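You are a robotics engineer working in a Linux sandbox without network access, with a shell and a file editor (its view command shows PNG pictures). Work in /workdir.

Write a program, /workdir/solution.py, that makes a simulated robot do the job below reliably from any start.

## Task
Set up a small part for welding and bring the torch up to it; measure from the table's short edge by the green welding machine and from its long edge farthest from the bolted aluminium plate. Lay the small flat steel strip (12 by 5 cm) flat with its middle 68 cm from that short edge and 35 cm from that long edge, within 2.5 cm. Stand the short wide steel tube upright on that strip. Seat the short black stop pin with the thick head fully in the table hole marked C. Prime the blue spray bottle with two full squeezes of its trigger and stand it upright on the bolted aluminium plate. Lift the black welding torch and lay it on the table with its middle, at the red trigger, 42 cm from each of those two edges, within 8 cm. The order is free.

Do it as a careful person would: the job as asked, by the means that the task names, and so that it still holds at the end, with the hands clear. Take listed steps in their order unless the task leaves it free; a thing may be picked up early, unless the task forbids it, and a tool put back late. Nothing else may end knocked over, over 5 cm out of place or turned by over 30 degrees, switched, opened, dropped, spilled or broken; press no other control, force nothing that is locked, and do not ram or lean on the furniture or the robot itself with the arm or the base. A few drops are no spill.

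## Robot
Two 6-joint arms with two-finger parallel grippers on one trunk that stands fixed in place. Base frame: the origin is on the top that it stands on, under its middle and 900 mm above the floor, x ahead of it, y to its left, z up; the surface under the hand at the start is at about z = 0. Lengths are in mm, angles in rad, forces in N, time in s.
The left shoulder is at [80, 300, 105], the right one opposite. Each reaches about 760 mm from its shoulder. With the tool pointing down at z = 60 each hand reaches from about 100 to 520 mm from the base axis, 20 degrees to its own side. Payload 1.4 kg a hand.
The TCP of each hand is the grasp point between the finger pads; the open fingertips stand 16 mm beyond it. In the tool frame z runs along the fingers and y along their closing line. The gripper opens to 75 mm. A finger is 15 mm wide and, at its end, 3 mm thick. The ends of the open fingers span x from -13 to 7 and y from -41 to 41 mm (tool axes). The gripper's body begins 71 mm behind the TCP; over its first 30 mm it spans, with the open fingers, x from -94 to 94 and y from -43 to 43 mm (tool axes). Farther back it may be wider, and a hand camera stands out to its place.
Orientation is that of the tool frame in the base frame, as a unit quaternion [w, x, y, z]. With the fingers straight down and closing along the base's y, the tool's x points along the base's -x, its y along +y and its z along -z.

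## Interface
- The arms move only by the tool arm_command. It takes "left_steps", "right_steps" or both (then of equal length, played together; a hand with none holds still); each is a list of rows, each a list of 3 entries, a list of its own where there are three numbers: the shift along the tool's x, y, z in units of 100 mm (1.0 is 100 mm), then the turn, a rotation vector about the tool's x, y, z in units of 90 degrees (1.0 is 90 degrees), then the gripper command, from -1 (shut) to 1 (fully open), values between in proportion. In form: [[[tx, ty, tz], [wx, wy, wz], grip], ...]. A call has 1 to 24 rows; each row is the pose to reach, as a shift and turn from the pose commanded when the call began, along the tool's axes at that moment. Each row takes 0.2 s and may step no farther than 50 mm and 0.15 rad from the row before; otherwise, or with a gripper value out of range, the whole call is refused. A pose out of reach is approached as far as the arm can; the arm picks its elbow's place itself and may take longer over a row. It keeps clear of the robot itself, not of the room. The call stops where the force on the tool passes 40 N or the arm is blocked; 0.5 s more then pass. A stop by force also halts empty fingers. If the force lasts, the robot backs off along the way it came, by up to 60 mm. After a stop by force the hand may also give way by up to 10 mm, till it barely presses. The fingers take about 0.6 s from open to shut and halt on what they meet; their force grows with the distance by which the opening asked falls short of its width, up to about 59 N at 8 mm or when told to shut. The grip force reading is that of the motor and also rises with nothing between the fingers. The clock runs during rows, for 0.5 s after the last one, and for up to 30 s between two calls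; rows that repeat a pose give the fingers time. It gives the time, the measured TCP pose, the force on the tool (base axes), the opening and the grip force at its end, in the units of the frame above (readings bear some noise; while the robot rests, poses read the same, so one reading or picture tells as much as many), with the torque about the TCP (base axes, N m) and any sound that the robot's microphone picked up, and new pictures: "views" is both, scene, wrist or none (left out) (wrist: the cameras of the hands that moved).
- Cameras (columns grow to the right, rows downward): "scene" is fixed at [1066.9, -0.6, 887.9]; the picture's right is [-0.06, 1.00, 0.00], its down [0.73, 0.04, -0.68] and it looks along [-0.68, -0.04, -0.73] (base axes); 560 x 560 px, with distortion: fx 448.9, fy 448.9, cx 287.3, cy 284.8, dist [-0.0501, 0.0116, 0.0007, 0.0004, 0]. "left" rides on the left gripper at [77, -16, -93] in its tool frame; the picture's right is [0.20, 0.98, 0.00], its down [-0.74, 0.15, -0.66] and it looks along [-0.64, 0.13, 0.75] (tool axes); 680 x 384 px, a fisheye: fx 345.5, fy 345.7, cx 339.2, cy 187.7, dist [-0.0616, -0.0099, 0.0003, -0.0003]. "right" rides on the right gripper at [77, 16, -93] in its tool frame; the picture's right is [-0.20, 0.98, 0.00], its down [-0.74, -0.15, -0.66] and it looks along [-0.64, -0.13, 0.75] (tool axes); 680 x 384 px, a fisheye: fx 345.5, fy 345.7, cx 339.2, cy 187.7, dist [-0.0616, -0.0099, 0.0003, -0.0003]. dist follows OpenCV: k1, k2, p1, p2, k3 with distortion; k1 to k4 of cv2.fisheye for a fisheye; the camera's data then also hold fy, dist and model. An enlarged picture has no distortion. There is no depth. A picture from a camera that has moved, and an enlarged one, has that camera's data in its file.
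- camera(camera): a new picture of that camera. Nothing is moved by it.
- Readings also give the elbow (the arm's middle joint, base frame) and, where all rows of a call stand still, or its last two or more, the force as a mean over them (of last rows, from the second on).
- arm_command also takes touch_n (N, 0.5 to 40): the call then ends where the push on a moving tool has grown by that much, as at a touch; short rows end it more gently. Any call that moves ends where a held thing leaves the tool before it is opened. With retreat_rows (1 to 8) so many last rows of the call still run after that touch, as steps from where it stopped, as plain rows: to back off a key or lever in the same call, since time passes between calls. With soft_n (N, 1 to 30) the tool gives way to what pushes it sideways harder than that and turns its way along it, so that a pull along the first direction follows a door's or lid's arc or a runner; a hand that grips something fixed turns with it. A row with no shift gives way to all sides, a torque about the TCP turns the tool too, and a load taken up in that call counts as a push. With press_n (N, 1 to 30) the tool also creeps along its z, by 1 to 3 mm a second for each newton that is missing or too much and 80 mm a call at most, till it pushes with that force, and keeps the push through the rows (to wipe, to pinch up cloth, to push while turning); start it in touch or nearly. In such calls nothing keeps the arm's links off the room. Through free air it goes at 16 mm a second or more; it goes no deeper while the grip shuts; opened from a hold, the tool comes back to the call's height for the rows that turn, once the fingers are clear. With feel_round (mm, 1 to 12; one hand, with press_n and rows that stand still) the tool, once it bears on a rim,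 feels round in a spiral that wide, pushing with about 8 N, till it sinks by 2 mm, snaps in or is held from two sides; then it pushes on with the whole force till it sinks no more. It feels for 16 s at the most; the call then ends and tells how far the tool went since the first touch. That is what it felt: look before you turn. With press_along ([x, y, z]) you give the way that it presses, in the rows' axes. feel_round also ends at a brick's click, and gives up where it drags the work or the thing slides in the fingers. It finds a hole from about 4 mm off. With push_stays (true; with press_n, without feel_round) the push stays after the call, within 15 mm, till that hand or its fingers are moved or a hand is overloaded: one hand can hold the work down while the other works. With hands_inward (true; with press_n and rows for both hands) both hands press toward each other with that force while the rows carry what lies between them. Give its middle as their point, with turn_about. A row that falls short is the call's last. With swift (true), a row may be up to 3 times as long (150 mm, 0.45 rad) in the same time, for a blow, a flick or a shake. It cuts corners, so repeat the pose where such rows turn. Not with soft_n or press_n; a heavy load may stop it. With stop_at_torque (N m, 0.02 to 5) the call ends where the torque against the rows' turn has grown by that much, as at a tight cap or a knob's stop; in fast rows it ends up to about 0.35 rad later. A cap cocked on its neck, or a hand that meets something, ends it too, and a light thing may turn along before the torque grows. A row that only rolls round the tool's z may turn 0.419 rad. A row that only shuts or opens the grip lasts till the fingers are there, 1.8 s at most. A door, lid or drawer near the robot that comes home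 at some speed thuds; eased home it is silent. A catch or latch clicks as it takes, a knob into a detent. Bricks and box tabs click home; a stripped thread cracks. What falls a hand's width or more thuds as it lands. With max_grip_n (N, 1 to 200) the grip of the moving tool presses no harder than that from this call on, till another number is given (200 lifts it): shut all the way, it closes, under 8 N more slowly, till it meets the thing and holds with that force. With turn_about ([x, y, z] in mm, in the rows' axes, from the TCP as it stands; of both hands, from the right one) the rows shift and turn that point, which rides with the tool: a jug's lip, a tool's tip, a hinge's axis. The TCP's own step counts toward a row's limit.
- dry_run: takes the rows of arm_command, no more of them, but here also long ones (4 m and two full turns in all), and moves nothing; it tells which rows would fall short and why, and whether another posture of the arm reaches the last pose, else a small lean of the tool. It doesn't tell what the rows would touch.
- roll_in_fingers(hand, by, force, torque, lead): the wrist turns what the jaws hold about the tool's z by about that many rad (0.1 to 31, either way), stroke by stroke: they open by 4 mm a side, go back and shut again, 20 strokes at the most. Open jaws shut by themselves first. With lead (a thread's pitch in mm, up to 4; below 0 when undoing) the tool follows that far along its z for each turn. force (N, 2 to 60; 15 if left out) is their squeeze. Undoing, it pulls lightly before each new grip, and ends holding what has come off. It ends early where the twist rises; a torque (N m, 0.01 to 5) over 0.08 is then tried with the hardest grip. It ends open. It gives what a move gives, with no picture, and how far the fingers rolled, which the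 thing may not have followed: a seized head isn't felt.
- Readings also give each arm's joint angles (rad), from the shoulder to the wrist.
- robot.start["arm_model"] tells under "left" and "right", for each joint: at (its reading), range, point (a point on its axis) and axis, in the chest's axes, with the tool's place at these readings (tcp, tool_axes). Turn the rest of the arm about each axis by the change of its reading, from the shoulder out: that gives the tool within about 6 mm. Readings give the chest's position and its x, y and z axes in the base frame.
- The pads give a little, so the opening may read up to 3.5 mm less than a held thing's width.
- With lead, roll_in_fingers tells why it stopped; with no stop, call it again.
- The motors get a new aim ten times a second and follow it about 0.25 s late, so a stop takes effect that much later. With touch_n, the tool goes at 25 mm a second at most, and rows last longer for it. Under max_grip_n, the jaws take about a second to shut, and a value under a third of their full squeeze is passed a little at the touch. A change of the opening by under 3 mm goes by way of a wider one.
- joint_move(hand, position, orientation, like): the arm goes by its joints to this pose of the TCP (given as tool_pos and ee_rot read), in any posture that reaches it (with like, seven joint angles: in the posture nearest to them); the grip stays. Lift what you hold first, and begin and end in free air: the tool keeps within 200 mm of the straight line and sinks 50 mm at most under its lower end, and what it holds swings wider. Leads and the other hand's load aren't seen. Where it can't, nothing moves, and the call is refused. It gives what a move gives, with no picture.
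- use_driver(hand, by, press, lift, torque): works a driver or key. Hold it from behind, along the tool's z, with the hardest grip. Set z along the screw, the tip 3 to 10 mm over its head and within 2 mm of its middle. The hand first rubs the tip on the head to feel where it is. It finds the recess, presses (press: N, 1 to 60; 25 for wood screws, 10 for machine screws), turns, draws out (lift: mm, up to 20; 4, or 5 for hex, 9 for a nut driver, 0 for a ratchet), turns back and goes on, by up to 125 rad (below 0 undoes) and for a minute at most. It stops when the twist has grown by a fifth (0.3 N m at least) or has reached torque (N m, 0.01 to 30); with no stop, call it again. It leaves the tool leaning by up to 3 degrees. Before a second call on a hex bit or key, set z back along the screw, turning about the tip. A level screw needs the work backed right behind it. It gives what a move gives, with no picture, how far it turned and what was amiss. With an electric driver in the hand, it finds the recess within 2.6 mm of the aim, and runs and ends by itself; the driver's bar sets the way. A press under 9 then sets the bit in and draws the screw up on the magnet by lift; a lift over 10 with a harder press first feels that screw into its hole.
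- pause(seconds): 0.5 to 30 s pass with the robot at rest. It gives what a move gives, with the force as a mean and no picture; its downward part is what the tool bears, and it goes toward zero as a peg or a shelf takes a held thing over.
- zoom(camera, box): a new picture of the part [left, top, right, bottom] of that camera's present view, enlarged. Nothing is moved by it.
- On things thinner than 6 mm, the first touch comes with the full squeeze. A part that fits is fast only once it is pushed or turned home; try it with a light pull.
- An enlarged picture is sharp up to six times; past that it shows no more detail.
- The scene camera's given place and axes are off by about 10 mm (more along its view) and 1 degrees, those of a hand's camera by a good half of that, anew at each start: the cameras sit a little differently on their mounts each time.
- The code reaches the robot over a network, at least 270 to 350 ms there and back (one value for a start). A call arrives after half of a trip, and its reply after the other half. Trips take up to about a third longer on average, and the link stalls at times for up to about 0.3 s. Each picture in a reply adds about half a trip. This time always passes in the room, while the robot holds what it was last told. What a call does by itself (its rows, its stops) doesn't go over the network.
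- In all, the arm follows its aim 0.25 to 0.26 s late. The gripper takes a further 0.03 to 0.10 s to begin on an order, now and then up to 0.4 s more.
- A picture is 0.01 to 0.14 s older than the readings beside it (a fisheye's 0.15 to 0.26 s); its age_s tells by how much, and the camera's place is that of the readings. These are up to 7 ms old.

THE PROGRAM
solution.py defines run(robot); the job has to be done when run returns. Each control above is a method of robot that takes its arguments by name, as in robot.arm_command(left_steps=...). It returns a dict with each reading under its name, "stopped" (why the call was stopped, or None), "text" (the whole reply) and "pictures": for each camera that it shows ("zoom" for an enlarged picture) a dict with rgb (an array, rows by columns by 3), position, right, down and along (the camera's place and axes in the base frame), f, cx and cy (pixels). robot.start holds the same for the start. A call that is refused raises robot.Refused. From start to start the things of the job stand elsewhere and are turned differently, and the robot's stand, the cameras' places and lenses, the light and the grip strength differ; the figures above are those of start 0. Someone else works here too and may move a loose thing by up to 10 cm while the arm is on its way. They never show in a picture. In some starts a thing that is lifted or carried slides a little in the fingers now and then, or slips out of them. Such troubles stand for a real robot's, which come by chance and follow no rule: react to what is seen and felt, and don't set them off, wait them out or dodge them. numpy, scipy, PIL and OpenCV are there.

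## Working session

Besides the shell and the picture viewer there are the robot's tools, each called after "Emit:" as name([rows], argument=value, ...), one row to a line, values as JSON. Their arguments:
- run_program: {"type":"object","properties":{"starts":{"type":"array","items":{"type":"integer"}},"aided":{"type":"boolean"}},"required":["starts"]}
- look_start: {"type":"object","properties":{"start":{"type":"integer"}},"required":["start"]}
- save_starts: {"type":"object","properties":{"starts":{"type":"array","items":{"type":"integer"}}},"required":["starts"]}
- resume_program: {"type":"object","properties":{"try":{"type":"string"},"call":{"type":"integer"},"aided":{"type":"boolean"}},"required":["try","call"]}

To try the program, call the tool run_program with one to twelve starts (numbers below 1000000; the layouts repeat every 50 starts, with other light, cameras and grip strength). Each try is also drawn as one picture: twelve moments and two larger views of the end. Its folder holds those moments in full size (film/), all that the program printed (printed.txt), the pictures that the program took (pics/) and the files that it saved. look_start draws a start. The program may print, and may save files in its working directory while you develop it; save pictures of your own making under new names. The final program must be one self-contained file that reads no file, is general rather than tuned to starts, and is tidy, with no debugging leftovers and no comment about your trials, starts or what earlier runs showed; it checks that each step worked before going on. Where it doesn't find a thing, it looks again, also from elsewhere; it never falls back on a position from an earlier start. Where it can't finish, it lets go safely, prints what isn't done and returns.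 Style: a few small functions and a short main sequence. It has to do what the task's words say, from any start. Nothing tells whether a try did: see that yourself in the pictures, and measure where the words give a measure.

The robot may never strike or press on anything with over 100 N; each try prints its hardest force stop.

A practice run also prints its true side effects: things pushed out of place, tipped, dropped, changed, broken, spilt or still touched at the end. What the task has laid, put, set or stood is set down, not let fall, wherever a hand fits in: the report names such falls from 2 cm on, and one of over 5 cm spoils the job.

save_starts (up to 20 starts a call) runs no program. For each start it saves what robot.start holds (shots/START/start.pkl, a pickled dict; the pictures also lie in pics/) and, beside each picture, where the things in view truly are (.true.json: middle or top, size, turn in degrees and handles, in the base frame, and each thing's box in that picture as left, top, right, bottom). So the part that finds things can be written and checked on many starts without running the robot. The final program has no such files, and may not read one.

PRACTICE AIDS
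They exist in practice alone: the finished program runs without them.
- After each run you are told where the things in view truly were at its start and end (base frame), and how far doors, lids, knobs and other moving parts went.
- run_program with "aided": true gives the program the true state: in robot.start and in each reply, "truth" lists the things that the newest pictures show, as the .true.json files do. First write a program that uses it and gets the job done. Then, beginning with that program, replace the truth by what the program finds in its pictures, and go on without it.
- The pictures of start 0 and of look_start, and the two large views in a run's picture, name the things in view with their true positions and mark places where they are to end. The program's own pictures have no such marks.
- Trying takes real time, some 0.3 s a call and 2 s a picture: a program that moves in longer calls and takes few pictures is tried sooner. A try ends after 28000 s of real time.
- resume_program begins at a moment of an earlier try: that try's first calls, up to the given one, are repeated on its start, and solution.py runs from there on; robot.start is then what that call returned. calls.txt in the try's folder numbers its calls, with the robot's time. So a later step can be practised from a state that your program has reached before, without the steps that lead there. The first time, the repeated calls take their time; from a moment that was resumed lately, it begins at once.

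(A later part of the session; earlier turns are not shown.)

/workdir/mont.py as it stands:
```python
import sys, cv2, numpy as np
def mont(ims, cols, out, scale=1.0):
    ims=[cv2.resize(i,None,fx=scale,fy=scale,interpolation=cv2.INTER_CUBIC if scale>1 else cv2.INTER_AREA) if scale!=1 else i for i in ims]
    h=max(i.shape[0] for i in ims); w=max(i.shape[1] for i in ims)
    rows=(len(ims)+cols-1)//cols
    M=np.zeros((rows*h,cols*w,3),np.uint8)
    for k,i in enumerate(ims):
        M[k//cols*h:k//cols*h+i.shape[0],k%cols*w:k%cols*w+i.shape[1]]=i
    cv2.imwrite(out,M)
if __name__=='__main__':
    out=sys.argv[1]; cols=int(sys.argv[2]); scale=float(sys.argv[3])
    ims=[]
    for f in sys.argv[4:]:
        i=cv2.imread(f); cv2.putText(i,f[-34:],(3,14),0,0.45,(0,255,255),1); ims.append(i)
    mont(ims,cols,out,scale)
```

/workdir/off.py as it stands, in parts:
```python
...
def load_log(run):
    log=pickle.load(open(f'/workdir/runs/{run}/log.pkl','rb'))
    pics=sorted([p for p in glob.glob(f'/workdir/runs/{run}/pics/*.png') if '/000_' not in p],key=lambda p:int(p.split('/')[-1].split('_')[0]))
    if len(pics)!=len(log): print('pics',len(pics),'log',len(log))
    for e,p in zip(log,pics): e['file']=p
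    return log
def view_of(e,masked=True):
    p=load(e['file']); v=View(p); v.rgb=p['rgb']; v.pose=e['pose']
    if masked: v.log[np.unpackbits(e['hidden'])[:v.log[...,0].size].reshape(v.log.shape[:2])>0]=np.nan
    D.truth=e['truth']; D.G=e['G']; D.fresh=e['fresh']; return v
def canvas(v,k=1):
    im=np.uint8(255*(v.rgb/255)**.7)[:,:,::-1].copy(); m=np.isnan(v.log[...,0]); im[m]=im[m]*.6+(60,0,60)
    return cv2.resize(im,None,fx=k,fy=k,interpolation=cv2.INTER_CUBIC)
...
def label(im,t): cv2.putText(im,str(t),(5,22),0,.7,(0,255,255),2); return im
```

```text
truly, at the start (base frame, mm): welding torch middle [404.0, 88.0, 17.0], turned 118.0 degrees; welding table top [300.0, -10.0, 0.0], turned -90.0 degrees; short stop pin middle [230.0, 0.0, 32.0], turned -90.0 degrees; fixture hole marked C top [332.0, -187.0, -22.0], turned -90.0 degrees; steel coupon middle [255.0, -186.0, 3.0], turned 0.0 degrees; tube offcut middle [166.0, -184.0, 15.0], turned -88.0 degrees; anti-spatter spray middle [382.0, -199.0, 112.0], turned -18.0 degrees; anti-spatter spray trigger middle [353.0, -190.0, 180.0], turned to -0.0 degrees (shut 0.0, open 20.0); aluminium adapter plate top [596.0, -26.0, 13.0], turned -90.0 degrees; pliers handle middle [420.0, 422.0, 125.0], turned to 0.1 degrees (shut 0.0, open 24.0); welding pliers middle [390.0, 430.0, 107.0], turned -13.0 degrees; pendant power switch middle [262.0, -314.0, 64.0], turned to 12.0 degrees (shut -12.0, open 12.0); low bench clamp pad middle [509.0, -399.0, 88.0], turned to -0.0 degrees (shut -25.0, open 35.0); steel tool stand middle [403.0, 441.0, 59.0], turned -58.0 degrees; emergency stop button middle [262.0, -429.0, 79.0], slid to 0.0 (shut 0.0, open 5.0); control pendant middle [231.0, -375.0, 33.0], turned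 -88.0 degrees
truly, at the end (base frame, mm): welding torch middle [404.0, 88.0, 17.0], turned 118.0 degrees; welding table top [300.0, -10.0, 0.0], turned -90.0 degrees; short stop pin middle [230.0, 0.0, 32.0], turned -90.0 degrees; fixture hole marked C top [332.0, -187.0, -22.0], turned -90.0 degrees; steel coupon middle [255.0, -186.0, 3.0], turned 0.0 degrees; tube offcut middle [166.0, -184.0, 15.0], turned -88.0 degrees; anti-spatter spray middle [382.0, -199.0, 112.0], turned -18.0 degrees; anti-spatter spray trigger middle [353.0, -190.0, 180.0], turned to -0.0 degrees (shut 0.0, open 20.0); aluminium adapter plate top [596.0, -26.0, 13.0], turned -90.0 degrees; voltage trim knob middle [222.0, -314.0, 71.0], turned to -0.0 degrees (shut -90.0, open 90.0); pendant power switch middle [262.0, -314.0, 64.0], turned to 12.0 degrees (shut -12.0, open 12.0); arc enable button middle [182.0, -324.0, 61.0], slid to -0.0 (shut 0.0, open 2.0); clear button middle [183.0, -359.0, 63.0], slid to -0.0 (shut 0.0, open 2.0); gas test button middle [185.0, -394.0, 61.0], slid to -0.0 (shut 0.0, open 2.0); control pendant middle [231.0, -375.0, 33.0], turned -88.0 degrees; emergency stop button middle [262.0, -429.0, 79.0], slid to 0.0 (shut 0.0, open 5.0)
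truly, parts that move: anti-spatter spray trigger turns from 0 (shut) to 20 (open) degrees: -0 at the start, -0 to -0 on the way, -0 at the end; pliers handle turns from 0 (shut) to 24 (open) degrees: 0.1 at the start, 0.1 to 0.1 on the way, 0.1 at the end; pendant power switch turns from -12 (shut) to 12 (open) degrees: 12 at the start, 12 to 12 on the way, 12 at the end; low bench clamp pad turns from -25 (shut) to 35 (open) degrees: -0 at the start, -0 to -0 on the way, -0 at the end; emergency stop button slides from 0 (shut) to 5 (open) mm: 0 at the start, 0 to 0 on the way, 0 at the end; jog direction switch turns from -12 (shut) to 12 (open) degrees: -12 at the start, -12 to -12 on the way, -12 at the end; clear button slides from 0 (shut) to 2 (open) mm: -0 at the start, -0 to -0 on the way, -0 at the end; gas test button slides from 0 (shut) to 2 (open) mm: -0 at the start, -0 to -0 on the way, -0 at the end

start 60: the program ran to its end; ended at 45 s after 18 calls; force stops 0; side effects: none; picture: runs/016_start60/film.png
truly, at the start (base frame, mm): welding torch middle [404.0, 138.0, 17.0], turned 118.0 degrees; welding table top [300.0, 40.0, 0.0], turned -90.0 degrees; short stop pin middle [230.0, 50.0, 32.0], turned -90.0 degrees; fixture hole marked C top [332.0, -137.0, -22.0], turned -90.0 degrees; steel coupon middle [292.0, -107.0, 3.0], turned 0.0 degrees; tube offcut middle [196.0, -111.0, 15.0], turned -3.0 degrees; anti-spatter spray middle [452.0, -203.0, 112.0], turned 109.0 degrees; anti-spatter spray trigger middle [462.0, -232.0, 180.0], turned to -0.0 degrees (shut 0.0, open 20.0); aluminium adapter plate top [596.0, 24.0, 13.0], turned -90.0 degrees; pendant power switch middle [262.0, -264.0, 64.0], turned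 to 12.0 degrees (shut -12.0, open 12.0); emergency stop button middle [262.0, -379.0, 79.0], slid to 0.0 (shut 0.0, open 5.0); voltage trim knob middle [222.0, -264.0, 71.0], turned to -0.0 degrees (shut -90.0, open 90.0); control pendant middle [231.0, -325.0, 33.0], turned -88.0 degrees; jog direction switch middle [227.0, -380.0, 64.0], turned to -12.0 degrees (shut -12.0, open 12.0); clear button middle [183.0, -309.0, 63.0], slid to -0.0 (shut 0.0, open 2.0); arc enable button middle [182.0, -274.0, 61.0], slid to -0.0 (shut 0.0, open 2.0)
truly, at the end (base frame, mm): welding torch middle [404.0, 138.0, 17.0], turned 118.0 degrees; welding table top [300.0, 40.0, 0.0], turned -90.0 degrees; short stop pin middle [230.0, 50.0, 32.0], turned -90.0 degrees; fixture hole marked C top [332.0, -137.0, -22.0], turned -90.0 degrees; steel coupon middle [292.0, -107.0, 3.0], turned 0.0 degrees; tube offcut middle [196.0, -111.0, 15.0], turned -3.0 degrees; anti-spatter spray middle [452.0, -203.0, 112.0], turned 109.0 degrees; anti-spatter spray trigger middle [462.0, -232.0, 180.0], turned to -0.0 degrees (shut 0.0, open 20.0); aluminium adapter plate top [596.0, 24.0, 13.0], turned -90.0 degrees; voltage trim knob middle [222.0, -264.0, 71.0], turned to -0.0 degrees (shut -90.0, open 90.0); clear button middle [183.0, -309.0, 63.0], slid to -0.0 (shut 0.0, open 2.0); emergency stop button middle [262.0, -379.0, 79.0], slid to 0.0 (shut 0.0, open 5.0); gas test button middle [185.0, -344.0, 61.0], slid to -0.0 (shut 0.0, open 2.0); pendant power switch middle [262.0, -264.0, 64.0], turned to 12.0 degrees (shut -12.0, open 12.0); jog direction switch middle [227.0, -380.0, 64.0], turned to -12.0 degrees (shut -12.0, open 12.0); arc enable button middle [182.0, -274.0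, 61.0], slid to -0.0 (shut 0.0, open 2.0)
truly, parts that move: anti-spatter spray trigger turns from 0 (shut) to 20 (open) degrees: -0 at the start, -0 to -0 on the way, -0 at the end; pendant power switch turns from -12 (shut) to 12 (open) degrees: 12 at the start, 12 to 12 on the way, 12 at the end; emergency stop button slides from 0 (shut) to 5 (open) mm: 0 at the start, 0 to 0 on the way, 0 at the end; voltage trim knob turns from -90 (shut) to 90 (open) degrees: -0 at the start, -0 to -0 on the way, -0 at the end; jog direction switch turns from -12 (shut) to 12 (open) degrees: -12 at the start, -12 to -12 on the way, -12 at the end; clear button slides from 0 (shut) to 2 (open) mm: -0 at the start, -0 to -0 on the way, -0 at the end; arc enable button slides from 0 (shut) to 2 (open) mm: -0 at the start, -0 to -0 on the way, -0 at the end; gas test button slides from 0 (shut) to 2 (open) mm: -0 at the start, -0 to -0 on the way, -0 at the end

start 64: the program ran to its end; ended at 47 s after 18 calls; force stops 0; side effects: none; picture: runs/016_start64/film.png
truly, at the start (base frame, mm): welding torch middle [404.0, 88.0, 17.0], turned 118.0 degrees; welding table top [300.0, -10.0, 0.0], turned -90.0 degrees; short stop pin middle [230.0, 0.0, 32.0], turned -90.0 degrees; fixture hole marked C top [332.0, -187.0, -22.0], turned -90.0 degrees; steel coupon middle [319.0, -167.0, 3.0], turned 0.0 degrees; tube offcut middle [180.0, -160.0, 15.0], turned -90.0 degrees; anti-spatter spray middle [412.0, -295.0, 112.0], turned -168.0 degrees; anti-spatter spray trigger middle [442.0, -289.0, 180.0], turned to -0.0 degrees (shut 0.0, open 20.0); aluminium adapter plate top [596.0, -26.0, 13.0], turned -90.0 degrees; pliers handle middle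 [420.0, 422.0, 125.0], turned to 0.1 degrees (shut 0.0, open 24.0); emergency stop button middle [262.0, -429.0, 79.0], slid to 0.0 (shut 0.0, open 5.0); welding pliers middle [390.0, 430.0, 107.0], turned -13.0 degrees; low bench clamp pad middle [509.0, -399.0, 88.0], turned to -0.0 degrees (shut -25.0, open 35.0); pendant power switch middle [262.0, -314.0, 64.0], turned to 12.0 degrees (shut -12.0, open 12.0); jog direction switch middle [227.0, -430.0, 64.0], turned to -12.0 degrees (shut -12.0, open 12.0); steel tool stand middle [403.0, 441.0, 59.0], turned -58.0 degrees
truly, at the end (base frame, mm): welding torch middle [404.0, 88.0, 17.0], turned 118.0 degrees; welding table top [300.0, -10.0, 0.0], turned -90.0 degrees; short stop pin middle [230.0, 0.0, 32.0], turned -90.0 degrees; fixture hole marked C top [332.0, -187.0, -22.0], turned -90.0 degrees; steel coupon middle [319.0, -167.0, 3.0], turned 0.0 degrees; tube offcut middle [180.0, -160.0, 15.0], turned -90.0 degrees; anti-spatter spray middle [412.0, -295.0, 112.0], turned -168.0 degrees; anti-spatter spray trigger middle [442.0, -289.0, 180.0], turned to -0.0 degrees (shut 0.0, open 20.0); aluminium adapter plate top [596.0, -26.0, 13.0], turned -90.0 degrees; voltage trim knob middle [222.0, -314.0, 71.0], turned to -0.0 degrees (shut -90.0, open 90.0); pendant power switch middle [262.0, -314.0, 64.0], turned to 12.0 degrees (shut -12.0, open 12.0); arc enable button middle [182.0, -324.0, 61.0], slid to -0.0 (shut 0.0, open 2.0); clear button middle [183.0, -359.0, 63.0], slid to -0.0 (shut 0.0, open 2.0); gas test button middle [185.0, -394.0, 61.0], slid to -0.0 (shut 0.0, open 2.0); control pendant middle [231.0, -375.0, 33.0], turned -88.0 degrees; emergency stop button middle [262.0, -429.0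, 79.0], slid to 0.0 (shut 0.0, open 5.0)
truly, parts that move: anti-spatter spray trigger turns from 0 (shut) to 20 (open) degrees: -0 at the start, -0 to -0 on the way, -0 at the end; pliers handle turns from 0 (shut) to 24 (open) degrees: 0.1 at the start, 0.1 to 0.1 on the way, 0.1 at the end; emergency stop button slides from 0 (shut) to 5 (open) mm: 0 at the start, 0 to 0 on the way, 0 at the end; low bench clamp pad turns from -25 (shut) to 35 (open) degrees: -0 at the start, -0 to -0 on the way, -0 at the end; pendant power switch turns from -12 (shut) to 12 (open) degrees: 12 at the start, 12 to 12 on the way, 12 at the end; jog direction switch turns from -12 (shut) to 12 (open) degrees: -12 at the start, -12 to -12 on the way, -12 at the end; gas test button slides from 0 (shut) to 2 (open) mm: -0 at the start, -0 to -0 on the way, -0 at the end; voltage trim knob turns from -90 (shut) to 90 (open) degrees: -0 at the start, -0 to -0 on the way, -0 at the end

start 66: the program ran to its end; ended at 46 s after 18 calls; force stops 0; side effects: none; picture: runs/016_start66/film.png
truly, at the start (base frame, mm): welding torch middle [404.0, 138.0, 17.0], turned 118.0 degrees; welding table top [300.0, 40.0, 0.0], turned -90.0 degrees; short stop pin middle [230.0, 50.0, 32.0], turned -90.0 degrees; fixture hole marked C top [332.0, -137.0, -22.0], turned -90.0 degrees; steel coupon middle [293.0, -119.0, 3.0], turned 0.0 degrees; tube offcut middle [171.0, -213.0, 15.0], turned 179.0 degrees; anti-spatter spray middle [442.0, -209.0, 112.0], turned 23.0 degrees; anti-spatter spray trigger middle [414.0, -222.0, 180.0], turned to -0.0 degrees (shut 0.0, open 20.0); aluminium adapter plate top [596.0, 24.0, 13.0], turned -90.0 degrees; low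 bench clamp pad middle [509.0, -349.0, 88.0], turned to -0.0 degrees (shut -25.0, open 35.0); pendant power switch middle [262.0, -264.0, 64.0], turned to 12.0 degrees (shut -12.0, open 12.0); emergency stop button middle [262.0, -379.0, 79.0], slid to 0.0 (shut 0.0, open 5.0); pliers handle middle [420.0, 472.0, 125.0], turned to 0.1 degrees (shut 0.0, open 24.0); welding pliers middle [390.0, 480.0, 107.0], turned -13.0 degrees; voltage trim knob middle [222.0, -264.0, 71.0], turned to -0.0 degrees (shut -90.0, open 90.0); torch trigger middle [414.0, 141.0, 17.0], turned to -0.0 degrees (shut 0.0, open 9.0)
truly, at the end (base frame, mm): welding torch middle [404.0, 138.0, 17.0], turned 118.0 degrees; welding table top [300.0, 40.0, 0.0], turned -90.0 degrees; short stop pin middle [230.0, 50.0, 32.0], turned -90.0 degrees; fixture hole marked C top [332.0, -137.0, -22.0], turned -90.0 degrees; steel coupon middle [293.0, -119.0, 3.0], turned 0.0 degrees; tube offcut middle [171.0, -213.0, 15.0], turned 179.0 degrees; anti-spatter spray middle [442.0, -209.0, 112.0], turned 23.0 degrees; aluminium adapter plate top [596.0, 24.0, 13.0], turned -90.0 degrees; emergency stop button middle [262.0, -379.0, 79.0], slid to 0.0 (shut 0.0, open 5.0); voltage trim knob middle [222.0, -264.0, 71.0], turned to -0.0 degrees (shut -90.0, open 90.0); pendant power switch middle [262.0, -264.0, 64.0], turned to 12.0 degrees (shut -12.0, open 12.0); jog direction switch middle [227.0, -380.0, 64.0], turned to -12.0 degrees (shut -12.0, open 12.0); clear button middle [183.0, -309.0, 63.0], slid to -0.0 (shut 0.0, open 2.0); gas test button middle [185.0, -344.0, 61.0], slid to -0.0 (shut 0.0, open 2.0); arc enable button middle [182.0, -274.0, 61.0], slid to -0.0 (shut 0.0, open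 2.0); control pendant middle [231.0, -325.0, 33.0], turned -88.0 degrees
truly, parts that move: anti-spatter spray trigger turns from 0 (shut) to 20 (open) degrees: -0 at the start, -0 to -0 on the way, -0 at the end; low bench clamp pad turns from -25 (shut) to 35 (open) degrees: -0 at the start, -0 to -0 on the way, -0 at the end; pendant power switch turns from -12 (shut) to 12 (open) degrees: 12 at the start, 12 to 12 on the way, 12 at the end; emergency stop button slides from 0 (shut) to 5 (open) mm: 0 at the start, 0 to 0 on the way, 0 at the end; pliers handle turns from 0 (shut) to 24 (open) degrees: 0.1 at the start, 0.1 to 0.1 on the way, 0.1 at the end; voltage trim knob turns from -90 (shut) to 90 (open) degrees: -0 at the start, -0 to -0 on the way, -0 at the end; torch trigger turns from 0 (shut) to 9 (open) degrees: -0 at the start, -0 to -0 on the way, -0 at the end; jog direction switch turns from -12 (shut) to 12 (open) degrees: -12 at the start, -12 to -12 on the way, -12 at the end

start 68: the program ran to its end; ended at 45 s after 18 calls; force stops 0; side effects: none; picture: runs/016_start68/film.png
truly, at the start (base frame, mm): welding torch middle [404.0, 38.0, 17.0], turned 118.0 degrees; welding table top [300.0, -60.0, 0.0], turned -90.0 degrees; short stop pin middle [230.0, -50.0, 32.0], turned -90.0 degrees; fixture hole marked C top [332.0, -237.0, -22.0], turned -90.0 degrees; steel coupon middle [266.0, -270.0, 3.0], turned 0.0 degrees; tube offcut middle [158.0, -186.0, 15.0], turned 2.0 degrees; anti-spatter spray middle [390.0, -372.0, 112.0], turned -37.0 degrees; anti-spatter spray trigger middle [366.0, -354.0, 180.0], turned to -0.0 degrees (shut 0.0, open 20.0); aluminium adapter plate top [596.0, -76.0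, 13.0], turned -90.0 degrees; pliers handle middle [420.0, 372.0, 125.0], turned to 0.1 degrees (shut 0.0, open 24.0); welding pliers middle [390.0, 380.0, 107.0], turned -13.0 degrees; steel tool stand middle [403.0, 391.0, 59.0], turned -58.0 degrees; torch nozzle middle [337.0, -103.0, 17.0], turned 118.0 degrees; pendant power switch middle [262.0, -364.0, 64.0], turned to 12.0 degrees (shut -12.0, open 12.0); voltage trim knob middle [222.0, -364.0, 71.0], turned to -0.0 degrees (shut -90.0, open 90.0); low bench clamp pad middle [509.0, -449.0, 88.0], turned to -0.0 degrees (shut -25.0, open 35.0)
truly, at the end (base frame, mm): welding torch middle [404.0, 38.0, 17.0], turned 118.0 degrees; welding table top [300.0, -60.0, 0.0], turned -90.0 degrees; short stop pin middle [230.0, -50.0, 32.0], turned -90.0 degrees; fixture hole marked C top [332.0, -237.0, -22.0], turned -90.0 degrees; steel coupon middle [266.0, -270.0, 3.0], turned 0.0 degrees; tube offcut middle [158.0, -186.0, 15.0], turned 2.0 degrees; anti-spatter spray middle [390.0, -372.0, 112.0], turned -37.0 degrees; anti-spatter spray trigger middle [366.0, -354.0, 180.0], turned to -0.0 degrees (shut 0.0, open 20.0); aluminium adapter plate top [596.0, -76.0, 13.0], turned -90.0 degrees; voltage trim knob middle [222.0, -364.0, 71.0], turned to -0.0 degrees (shut -90.0, open 90.0); pendant power switch middle [262.0, -364.0, 64.0], turned to 12.0 degrees (shut -12.0, open 12.0); arc enable button middle [182.0, -374.0, 61.0], slid to -0.0 (shut 0.0, open 2.0); clear button middle [183.0, -409.0, 63.0], slid to -0.0 (shut 0.0, open 2.0); control pendant middle [231.0, -425.0, 33.0], turned -88.0 degrees; gas test button middle [185.0, -444.0, 61.0], slid to -0.0 (shut 0.0, open 2.0); emergency stop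 button middle [262.0, -479.0, 79.0], slid to 0.0 (shut 0.0, open 5.0)
truly, parts that move: anti-spatter spray trigger turns from 0 (shut) to 20 (open) degrees: -0 at the start, -0 to -0 on the way, -0 at the end; pliers handle turns from 0 (shut) to 24 (open) degrees: 0.1 at the start, 0.1 to 0.1 on the way, 0.1 at the end; pendant power switch turns from -12 (shut) to 12 (open) degrees: 12 at the start, 12 to 12 on the way, 12 at the end; voltage trim knob turns from -90 (shut) to 90 (open) degrees: -0 at the start, -0 to -0 on the way, -0 at the end; low bench clamp pad turns from -25 (shut) to 35 (open) degrees: -0 at the start, -0 to -0 on the way, -0 at the end; arc enable button slides from 0 (shut) to 2 (open) mm: -0 at the start, -0 to -0 on the way, -0 at the end; clear button slides from 0 (shut) to 2 (open) mm: -0 at the start, -0 to -0 on the way, -0 at the end; torch trigger turns from 0 (shut) to 9 (open) degrees: -0 at the start, -0 to -0 on the way, -0 at the end

start 71: the program ran to its end; ended at 45 s after 19 calls; force stops 0; side effects: none; picture: runs/016_start71/film.png
truly, at the start (base frame, mm): welding torch middle [404.0, 138.0, 17.0], turned 118.0 degrees; welding table top [300.0, 40.0, 0.0], turned -90.0 degrees; short stop pin middle [230.0, 50.0, 32.0], turned -90.0 degrees; fixture hole marked C top [332.0, -137.0, -22.0], turned -90.0 degrees; steel coupon middle [232.0, -150.0, 3.0], turned 0.0 degrees; tube offcut middle [151.0, -89.0, 15.0], turned 90.0 degrees; anti-spatter spray middle [391.0, -231.0, 112.0], turned -170.0 degrees; anti-spatter spray trigger middle [422.0, -225.0, 180.0], turned to -0.0 degrees (shut 0.0, open 20.0); aluminium adapter plate top [596.0, 24.0, 13.0], turned -90.0 degrees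; emergency stop button middle [262.0, -379.0, 79.0], slid to 0.0 (shut 0.0, open 5.0); low bench clamp pad middle [509.0, -349.0, 88.0], turned to -0.0 degrees (shut -25.0, open 35.0); jog direction switch middle [227.0, -380.0, 64.0], turned to -12.0 degrees (shut -12.0, open 12.0); pliers handle middle [420.0, 472.0, 125.0], turned to 0.1 degrees (shut 0.0, open 24.0); low bench clamp arm middle [552.0, -430.0, 86.0], turned to 0.1 degrees (shut 0.0, open 28.0); welding pliers middle [390.0, 480.0, 107.0], turned -13.0 degrees; torch trigger middle [414.0, 141.0, 17.0], turned to -0.0 degrees (shut 0.0, open 9.0)
truly, at the end (base frame, mm): welding torch middle [404.0, 138.0, 17.0], turned 118.0 degrees; welding table top [300.0, 40.0, 0.0], turned -90.0 degrees; short stop pin middle [230.0, 50.0, 32.0], turned -90.0 degrees; fixture hole marked C top [332.0, -137.0, -22.0], turned -90.0 degrees; steel coupon middle [232.0, -150.0, 3.0], turned 0.0 degrees; tube offcut middle [151.0, -89.0, 15.0], turned 90.0 degrees; anti-spatter spray middle [391.0, -231.0, 112.0], turned -170.0 degrees; anti-spatter spray trigger middle [422.0, -225.0, 180.0], turned to -0.0 degrees (shut 0.0, open 20.0); aluminium adapter plate top [596.0, 24.0, 13.0], turned -90.0 degrees; emergency stop button middle [262.0, -379.0, 79.0], slid to 0.0 (shut 0.0, open 5.0); voltage trim knob middle [222.0, -264.0, 71.0], turned to -0.0 degrees (shut -90.0, open 90.0); clear button middle [183.0, -309.0, 63.0], slid to -0.0 (shut 0.0, open 2.0); gas test button middle [185.0, -344.0, 61.0], slid to -0.0 (shut 0.0, open 2.0); jog direction switch middle [227.0, -380.0, 64.0], turned to -12.0 degrees (shut -12.0, open 12.0); pendant power switch middle [262.0, -264.0, 64.0], turned to 12.0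 degrees (shut -12.0, open 12.0); arc enable button middle [182.0, -274.0, 61.0], slid to -0.0 (shut 0.0, open 2.0)
truly, parts that move: anti-spatter spray trigger turns from 0 (shut) to 20 (open) degrees: -0 at the start, -0 to -0 on the way, -0 at the end; emergency stop button slides from 0 (shut) to 5 (open) mm: 0 at the start, 0 to 0 on the way, 0 at the end; low bench clamp pad turns from -25 (shut) to 35 (open) degrees: -0 at the start, -0 to -0 on the way, -0 at the end; jog direction switch turns from -12 (shut) to 12 (open) degrees: -12 at the start, -12 to -12 on the way, -12 at the end; pliers handle turns from 0 (shut) to 24 (open) degrees: 0.1 at the start, 0.1 to 0.1 on the way, 0.1 at the end; low bench clamp arm turns from 0 (shut) to 28 (open) degrees: 0.1 at the start, 0.1 to 0.1 on the way, 0.1 at the end; torch trigger turns from 0 (shut) to 9 (open) degrees: -0 at the start, -0 to -0 on the way, -0 at the end; pendant power switch turns from -12 (shut) to 12 (open) degrees: 12 at the start, 12 to 12 on the way, 12 at the end

start 73: the program ran to its end; ended at 50 s after 22 calls; force stops 0; side effects: none; picture: runs/016_start73/film.png
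truly, at the start (base frame, mm): welding torch middle [404.0, 38.0, 17.0], turned 118.0 degrees; welding table top [300.0, -60.0, 0.0], turned -90.0 degrees; short stop pin middle [230.0, -50.0, 32.0], turned -90.0 degrees; fixture hole marked C top [332.0, -237.0, -22.0], turned -90.0 degrees; steel coupon middle [288.0, -206.0, 3.0], turned 0.0 degrees; tube offcut middle [150.0, -233.0, 15.0], turned 93.0 degrees; anti-spatter spray middle [362.0, -298.0, 112.0], turned -89.0 degrees; anti-spatter spray trigger middle [361.0, -267.0, 180.0], turned to -0.0 degrees (shut 0.0, open 20.0); aluminium adapter plate top [596.0, -76.0, 13.0], turned -90.0 degrees; pliers handle middle [420.0, 372.0, 125.0], turned to 0.1 degrees (shut 0.0, open 24.0); welding pliers middle [390.0, 380.0, 107.0], turned -13.0 degrees; torch nozzle middle [337.0, -103.0, 17.0], turned 118.0 degrees; steel tool stand middle [403.0, 391.0, 59.0], turned -58.0 degrees; pendant power switch middle [262.0, -364.0, 64.0], turned to 12.0 degrees (shut -12.0, open 12.0); torch trigger middle [414.0, 41.0, 17.0], turned to -0.0 degrees (shut 0.0, open 9.0); voltage trim knob middle [222.0, -364.0, 71.0], turned to -0.0 degrees (shut -90.0, open 90.0)
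truly, at the end (base frame, mm): welding torch middle [404.0, 38.0, 17.0], turned 118.0 degrees; welding table top [300.0, -60.0, 0.0], turned -90.0 degrees; short stop pin middle [230.0, -50.0, 32.0], turned -90.0 degrees; fixture hole marked C top [332.0, -237.0, -22.0], turned -90.0 degrees; steel coupon middle [288.0, -206.0, 3.0], turned 0.0 degrees; tube offcut middle [150.0, -233.0, 15.0], turned 93.0 degrees; anti-spatter spray middle [362.0, -298.0, 112.0], turned -89.0 degrees; anti-spatter spray trigger middle [361.0, -267.0, 180.0], turned to -0.0 degrees (shut 0.0, open 20.0); aluminium adapter plate top [596.0, -76.0, 13.0], turned -90.0 degrees; voltage trim knob middle [222.0, -364.0, 71.0], turned to -0.0 degrees (shut -90.0, open 90.0); pendant power switch middle [262.0, -364.0, 64.0], turned to 12.0 degrees (shut -12.0, open 12.0); arc enable button middle [182.0, -374.0, 61.0], slid to -0.0 (shut 0.0, open 2.0); clear button middle [183.0, -409.0, 63.0], slid to -0.0 (shut 0.0, open 2.0); gas test button middle [185.0, -444.0, 61.0], slid to -0.0 (shut 0.0, open 2.0); control pendant middle [231.0, -425.0, 33.0], turned -88.0 degrees; emergency stop button middle [262.0, -479.0, 79.0], slid to 0.0 (shut 0.0, open 5.0)
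truly, parts that move: anti-spatter spray trigger turns from 0 (shut) to 20 (open) degrees: -0 at the start, -0 to -0 on the way, -0 at the end; pliers handle turns from 0 (shut) to 24 (open) degrees: 0.1 at the start, 0.1 to 0.1 on the way, 0.1 at the end; pendant power switch turns from -12 (shut) to 12 (open) degrees: 12 at the start, 12 to 12 on the way, 12 at the end; torch trigger turns from 0 (shut) to 9 (open) degrees: -0 at the start, -0 to -0 on the way, -0 at the end; voltage trim knob turns from -90 (shut) to 90 (open) degrees: -0 at the start, -0 to -0 on the way, -0 at the end; arc enable button slides from 0 (shut) to 2 (open) mm: -0 at the start, -0 to -0 on the way, -0 at the end; clear button slides from 0 (shut) to 2 (open) mm: -0 at the start, -0 to -0 on the way, -0 at the end; emergency stop button slides from 0 (shut) to 5 (open) mm: 0 at the start, 0 to 0 on the way, 0 at the end

start 75: the program ran to its end; ended at 48 s after 20 calls; force stops 0; side effects: none; picture: runs/016_start75/film.png
truly, at the start (base frame, mm): welding torch middle [404.0, 138.0, 17.0], turned 118.0 degrees; welding table top [300.0, 40.0, 0.0], turned -90.0 degrees; short stop pin middle [230.0, 50.0, 32.0], turned -90.0 degrees; fixture hole marked C top [332.0, -137.0, -22.0], turned -90.0 degrees; steel coupon middle [246.0, -160.0, 3.0], turned 0.0 degrees; tube offcut middle [183.0, -108.0, 15.0], turned 88.0 degrees; anti-spatter spray middle [383.0, -237.0, 112.0], turned 49.0 degrees; anti-spatter spray trigger middle [363.0, -261.0, 180.0], turned to -0.0 degrees (shut 0.0, open 20.0); aluminium adapter plate top [596.0, 24.0, 13.0], turned -90.0 degrees; emergency stop button middle [262.0, -379.0, 79.0], slid to 0.0 (shut 0.0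, open 5.0); low bench clamp pad middle [509.0, -349.0, 88.0], turned to -0.0 degrees (shut -25.0, open 35.0); jog direction switch middle [227.0, -380.0, 64.0], turned to -12.0 degrees (shut -12.0, open 12.0); pliers handle middle [420.0, 472.0, 125.0], turned to 0.1 degrees (shut 0.0, open 24.0); low bench clamp arm middle [552.0, -430.0, 86.0], turned to 0.1 degrees (shut 0.0, open 28.0); welding pliers middle [390.0, 480.0, 107.0], turned -13.0 degrees; torch trigger middle [414.0, 141.0, 17.0], turned to -0.0 degrees (shut 0.0, open 9.0)
truly, at the end (base frame, mm): welding torch middle [404.0, 138.0, 17.0], turned 118.0 degrees; welding table top [300.0, 40.0, 0.0], turned -90.0 degrees; short stop pin middle [230.0, 50.0, 32.0], turned -90.0 degrees; fixture hole marked C top [332.0, -137.0, -22.0], turned -90.0 degrees; steel coupon middle [246.0, -160.0, 3.0], turned 0.0 degrees; tube offcut middle [183.0, -108.0, 15.0], turned 88.0 degrees; anti-spatter spray middle [383.0, -237.0, 112.0], turned 49.0 degrees; anti-spatter spray trigger middle [363.0, -261.0, 180.0], turned to -0.0 degrees (shut 0.0, open 20.0); aluminium adapter plate top [596.0, 24.0, 13.0], turned -90.0 degrees; clear button middle [183.0, -309.0, 63.0], slid to -0.0 (shut 0.0, open 2.0); voltage trim knob middle [222.0, -264.0, 71.0], turned to -0.0 degrees (shut -90.0, open 90.0); gas test button middle [185.0, -344.0, 61.0], slid to -0.0 (shut 0.0, open 2.0); emergency stop button middle [262.0, -379.0, 79.0], slid to 0.0 (shut 0.0, open 5.0); arc enable button middle [182.0, -274.0, 61.0], slid to -0.0 (shut 0.0, open 2.0); jog direction switch middle [227.0, -380.0, 64.0], turned to -12.0 degrees (shut -12.0, open 12.0); pendant power switch middle [262.0, -264.0, 64.0], turned to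 12.0 degrees (shut -12.0, open 12.0)
truly, parts that move: anti-spatter spray trigger turns from 0 (shut) to 20 (open) degrees: -0 at the start, -0 to -0 on the way, -0 at the end; emergency stop button slides from 0 (shut) to 5 (open) mm: 0 at the start, 0 to 0 on the way, 0 at the end; low bench clamp pad turns from -25 (shut) to 35 (open) degrees: -0 at the start, -0 to -0 on the way, -0 at the end; jog direction switch turns from -12 (shut) to 12 (open) degrees: -12 at the start, -12 to -12 on the way, -12 at the end; pliers handle turns from 0 (shut) to 24 (open) degrees: 0.1 at the start, 0.1 to 0.1 on the way, 0.1 at the end; low bench clamp arm turns from 0 (shut) to 28 (open) degrees: 0.1 at the start, 0.1 to 0.1 on the way, 0.1 at the end; torch trigger turns from 0 (shut) to 9 (open) degrees: -0 at the start, -0 to -0 on the way, -0 at the end; wire jog button slides from 0 (shut) to 2 (open) mm: -0 at the start, -0 to -0 on the way, -0 at the end

start 79: the program ran to its end; ended at 44 s after 17 calls; force stops 0; side effects: none; picture: runs/016_start79/film.png
truly, at the start (base frame, mm): welding torch middle [404.0, 88.0, 17.0], turned 118.0 degrees; welding table top [300.0, -10.0, 0.0], turned -90.0 degrees; short stop pin middle [230.0, 0.0, 32.0], turned -90.0 degrees; fixture hole marked C top [332.0, -187.0, -22.0], turned -90.0 degrees; steel coupon middle [279.0, -157.0, 3.0], turned 0.0 degrees; tube offcut middle [217.0, -235.0, 15.0], turned -92.0 degrees; anti-spatter spray middle [427.0, -251.0, 112.0], turned 149.0 degrees; anti-spatter spray trigger middle [454.0, -267.0, 180.0], turned to -0.0 degrees (shut 0.0, open 20.0); aluminium adapter plate top [596.0, -26.0, 13.0], turned -90.0 degrees; pliers handle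 middle [420.0, 422.0, 125.0], turned to 0.1 degrees (shut 0.0, open 24.0); emergency stop button middle [262.0, -429.0, 79.0], slid to 0.0 (shut 0.0, open 5.0); welding pliers middle [390.0, 430.0, 107.0], turned -13.0 degrees; low bench clamp pad middle [509.0, -399.0, 88.0], turned to -0.0 degrees (shut -25.0, open 35.0); pendant power switch middle [262.0, -314.0, 64.0], turned to 12.0 degrees (shut -12.0, open 12.0); jog direction switch middle [227.0, -430.0, 64.0], turned to -12.0 degrees (shut -12.0, open 12.0); steel tool stand middle [403.0, 441.0, 59.0], turned -58.0 degrees
truly, at the end (base frame, mm): welding torch middle [404.0, 88.0, 17.0], turned 118.0 degrees; welding table top [300.0, -10.0, 0.0], turned -90.0 degrees; short stop pin middle [230.0, 0.0, 32.0], turned -90.0 degrees; fixture hole marked C top [332.0, -187.0, -22.0], turned -90.0 degrees; steel coupon middle [279.0, -157.0, 3.0], turned 0.0 degrees; tube offcut middle [217.0, -235.0, 15.0], turned -92.0 degrees; anti-spatter spray middle [427.0, -251.0, 112.0], turned 149.0 degrees; anti-spatter spray trigger middle [454.0, -267.0, 180.0], turned to -0.0 degrees (shut 0.0, open 20.0); aluminium adapter plate top [596.0, -26.0, 13.0], turned -90.0 degrees; voltage trim knob middle [222.0, -314.0, 71.0], turned to -0.0 degrees (shut -90.0, open 90.0); pendant power switch middle [262.0, -314.0, 64.0], turned to 12.0 degrees (shut -12.0, open 12.0); arc enable button middle [182.0, -324.0, 61.0], slid to -0.0 (shut 0.0, open 2.0); clear button middle [183.0, -359.0, 63.0], slid to -0.0 (shut 0.0, open 2.0); gas test button middle [185.0, -394.0, 61.0], slid to -0.0 (shut 0.0, open 2.0); control pendant middle [231.0, -375.0, 33.0], turned -88.0 degrees; emergency stop button middle [262.0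, -429.0, 79.0], slid to 0.0 (shut 0.0, open 5.0)
truly, parts that move: anti-spatter spray trigger turns from 0 (shut) to 20 (open) degrees: -0 at the start, -0 to -0 on the way, -0 at the end; pliers handle turns from 0 (shut) to 24 (open) degrees: 0.1 at the start, 0.1 to 0.1 on the way, 0.1 at the end; emergency stop button slides from 0 (shut) to 5 (open) mm: 0 at the start, 0 to 0 on the way, 0 at the end; low bench clamp pad turns from -25 (shut) to 35 (open) degrees: -0 at the start, -0 to -0 on the way, -0 at the end; pendant power switch turns from -12 (shut) to 12 (open) degrees: 12 at the start, 12 to 12 on the way, 12 at the end; jog direction switch turns from -12 (shut) to 12 (open) degrees: -12 at the start, -12 to -12 on the way, -12 at the end; voltage trim knob turns from -90 (shut) to 90 (open) degrees: -0 at the start, -0 to -0 on the way, -0 at the end; arc enable button slides from 0 (shut) to 2 (open) mm: -0 at the start, -0 to -0 on the way, -0 at the end
```

```bash
cd /workdir
python3 - <<'E'
from off import *
ims=[]
for r in ('016_start68','016_start71'):
    log=load_log(r); ims+=[label(canvas(view_of(e)),e['call']) for e in log if not e['hand']]
mont(ims,4,'viz/a.png',0.8)
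ims=[label(canvas(view_of(e)),e['call']) for e in log if e['hand']]
mont(ims,3,'viz/b.png',0.8)
E
```

```text
(no output)
```

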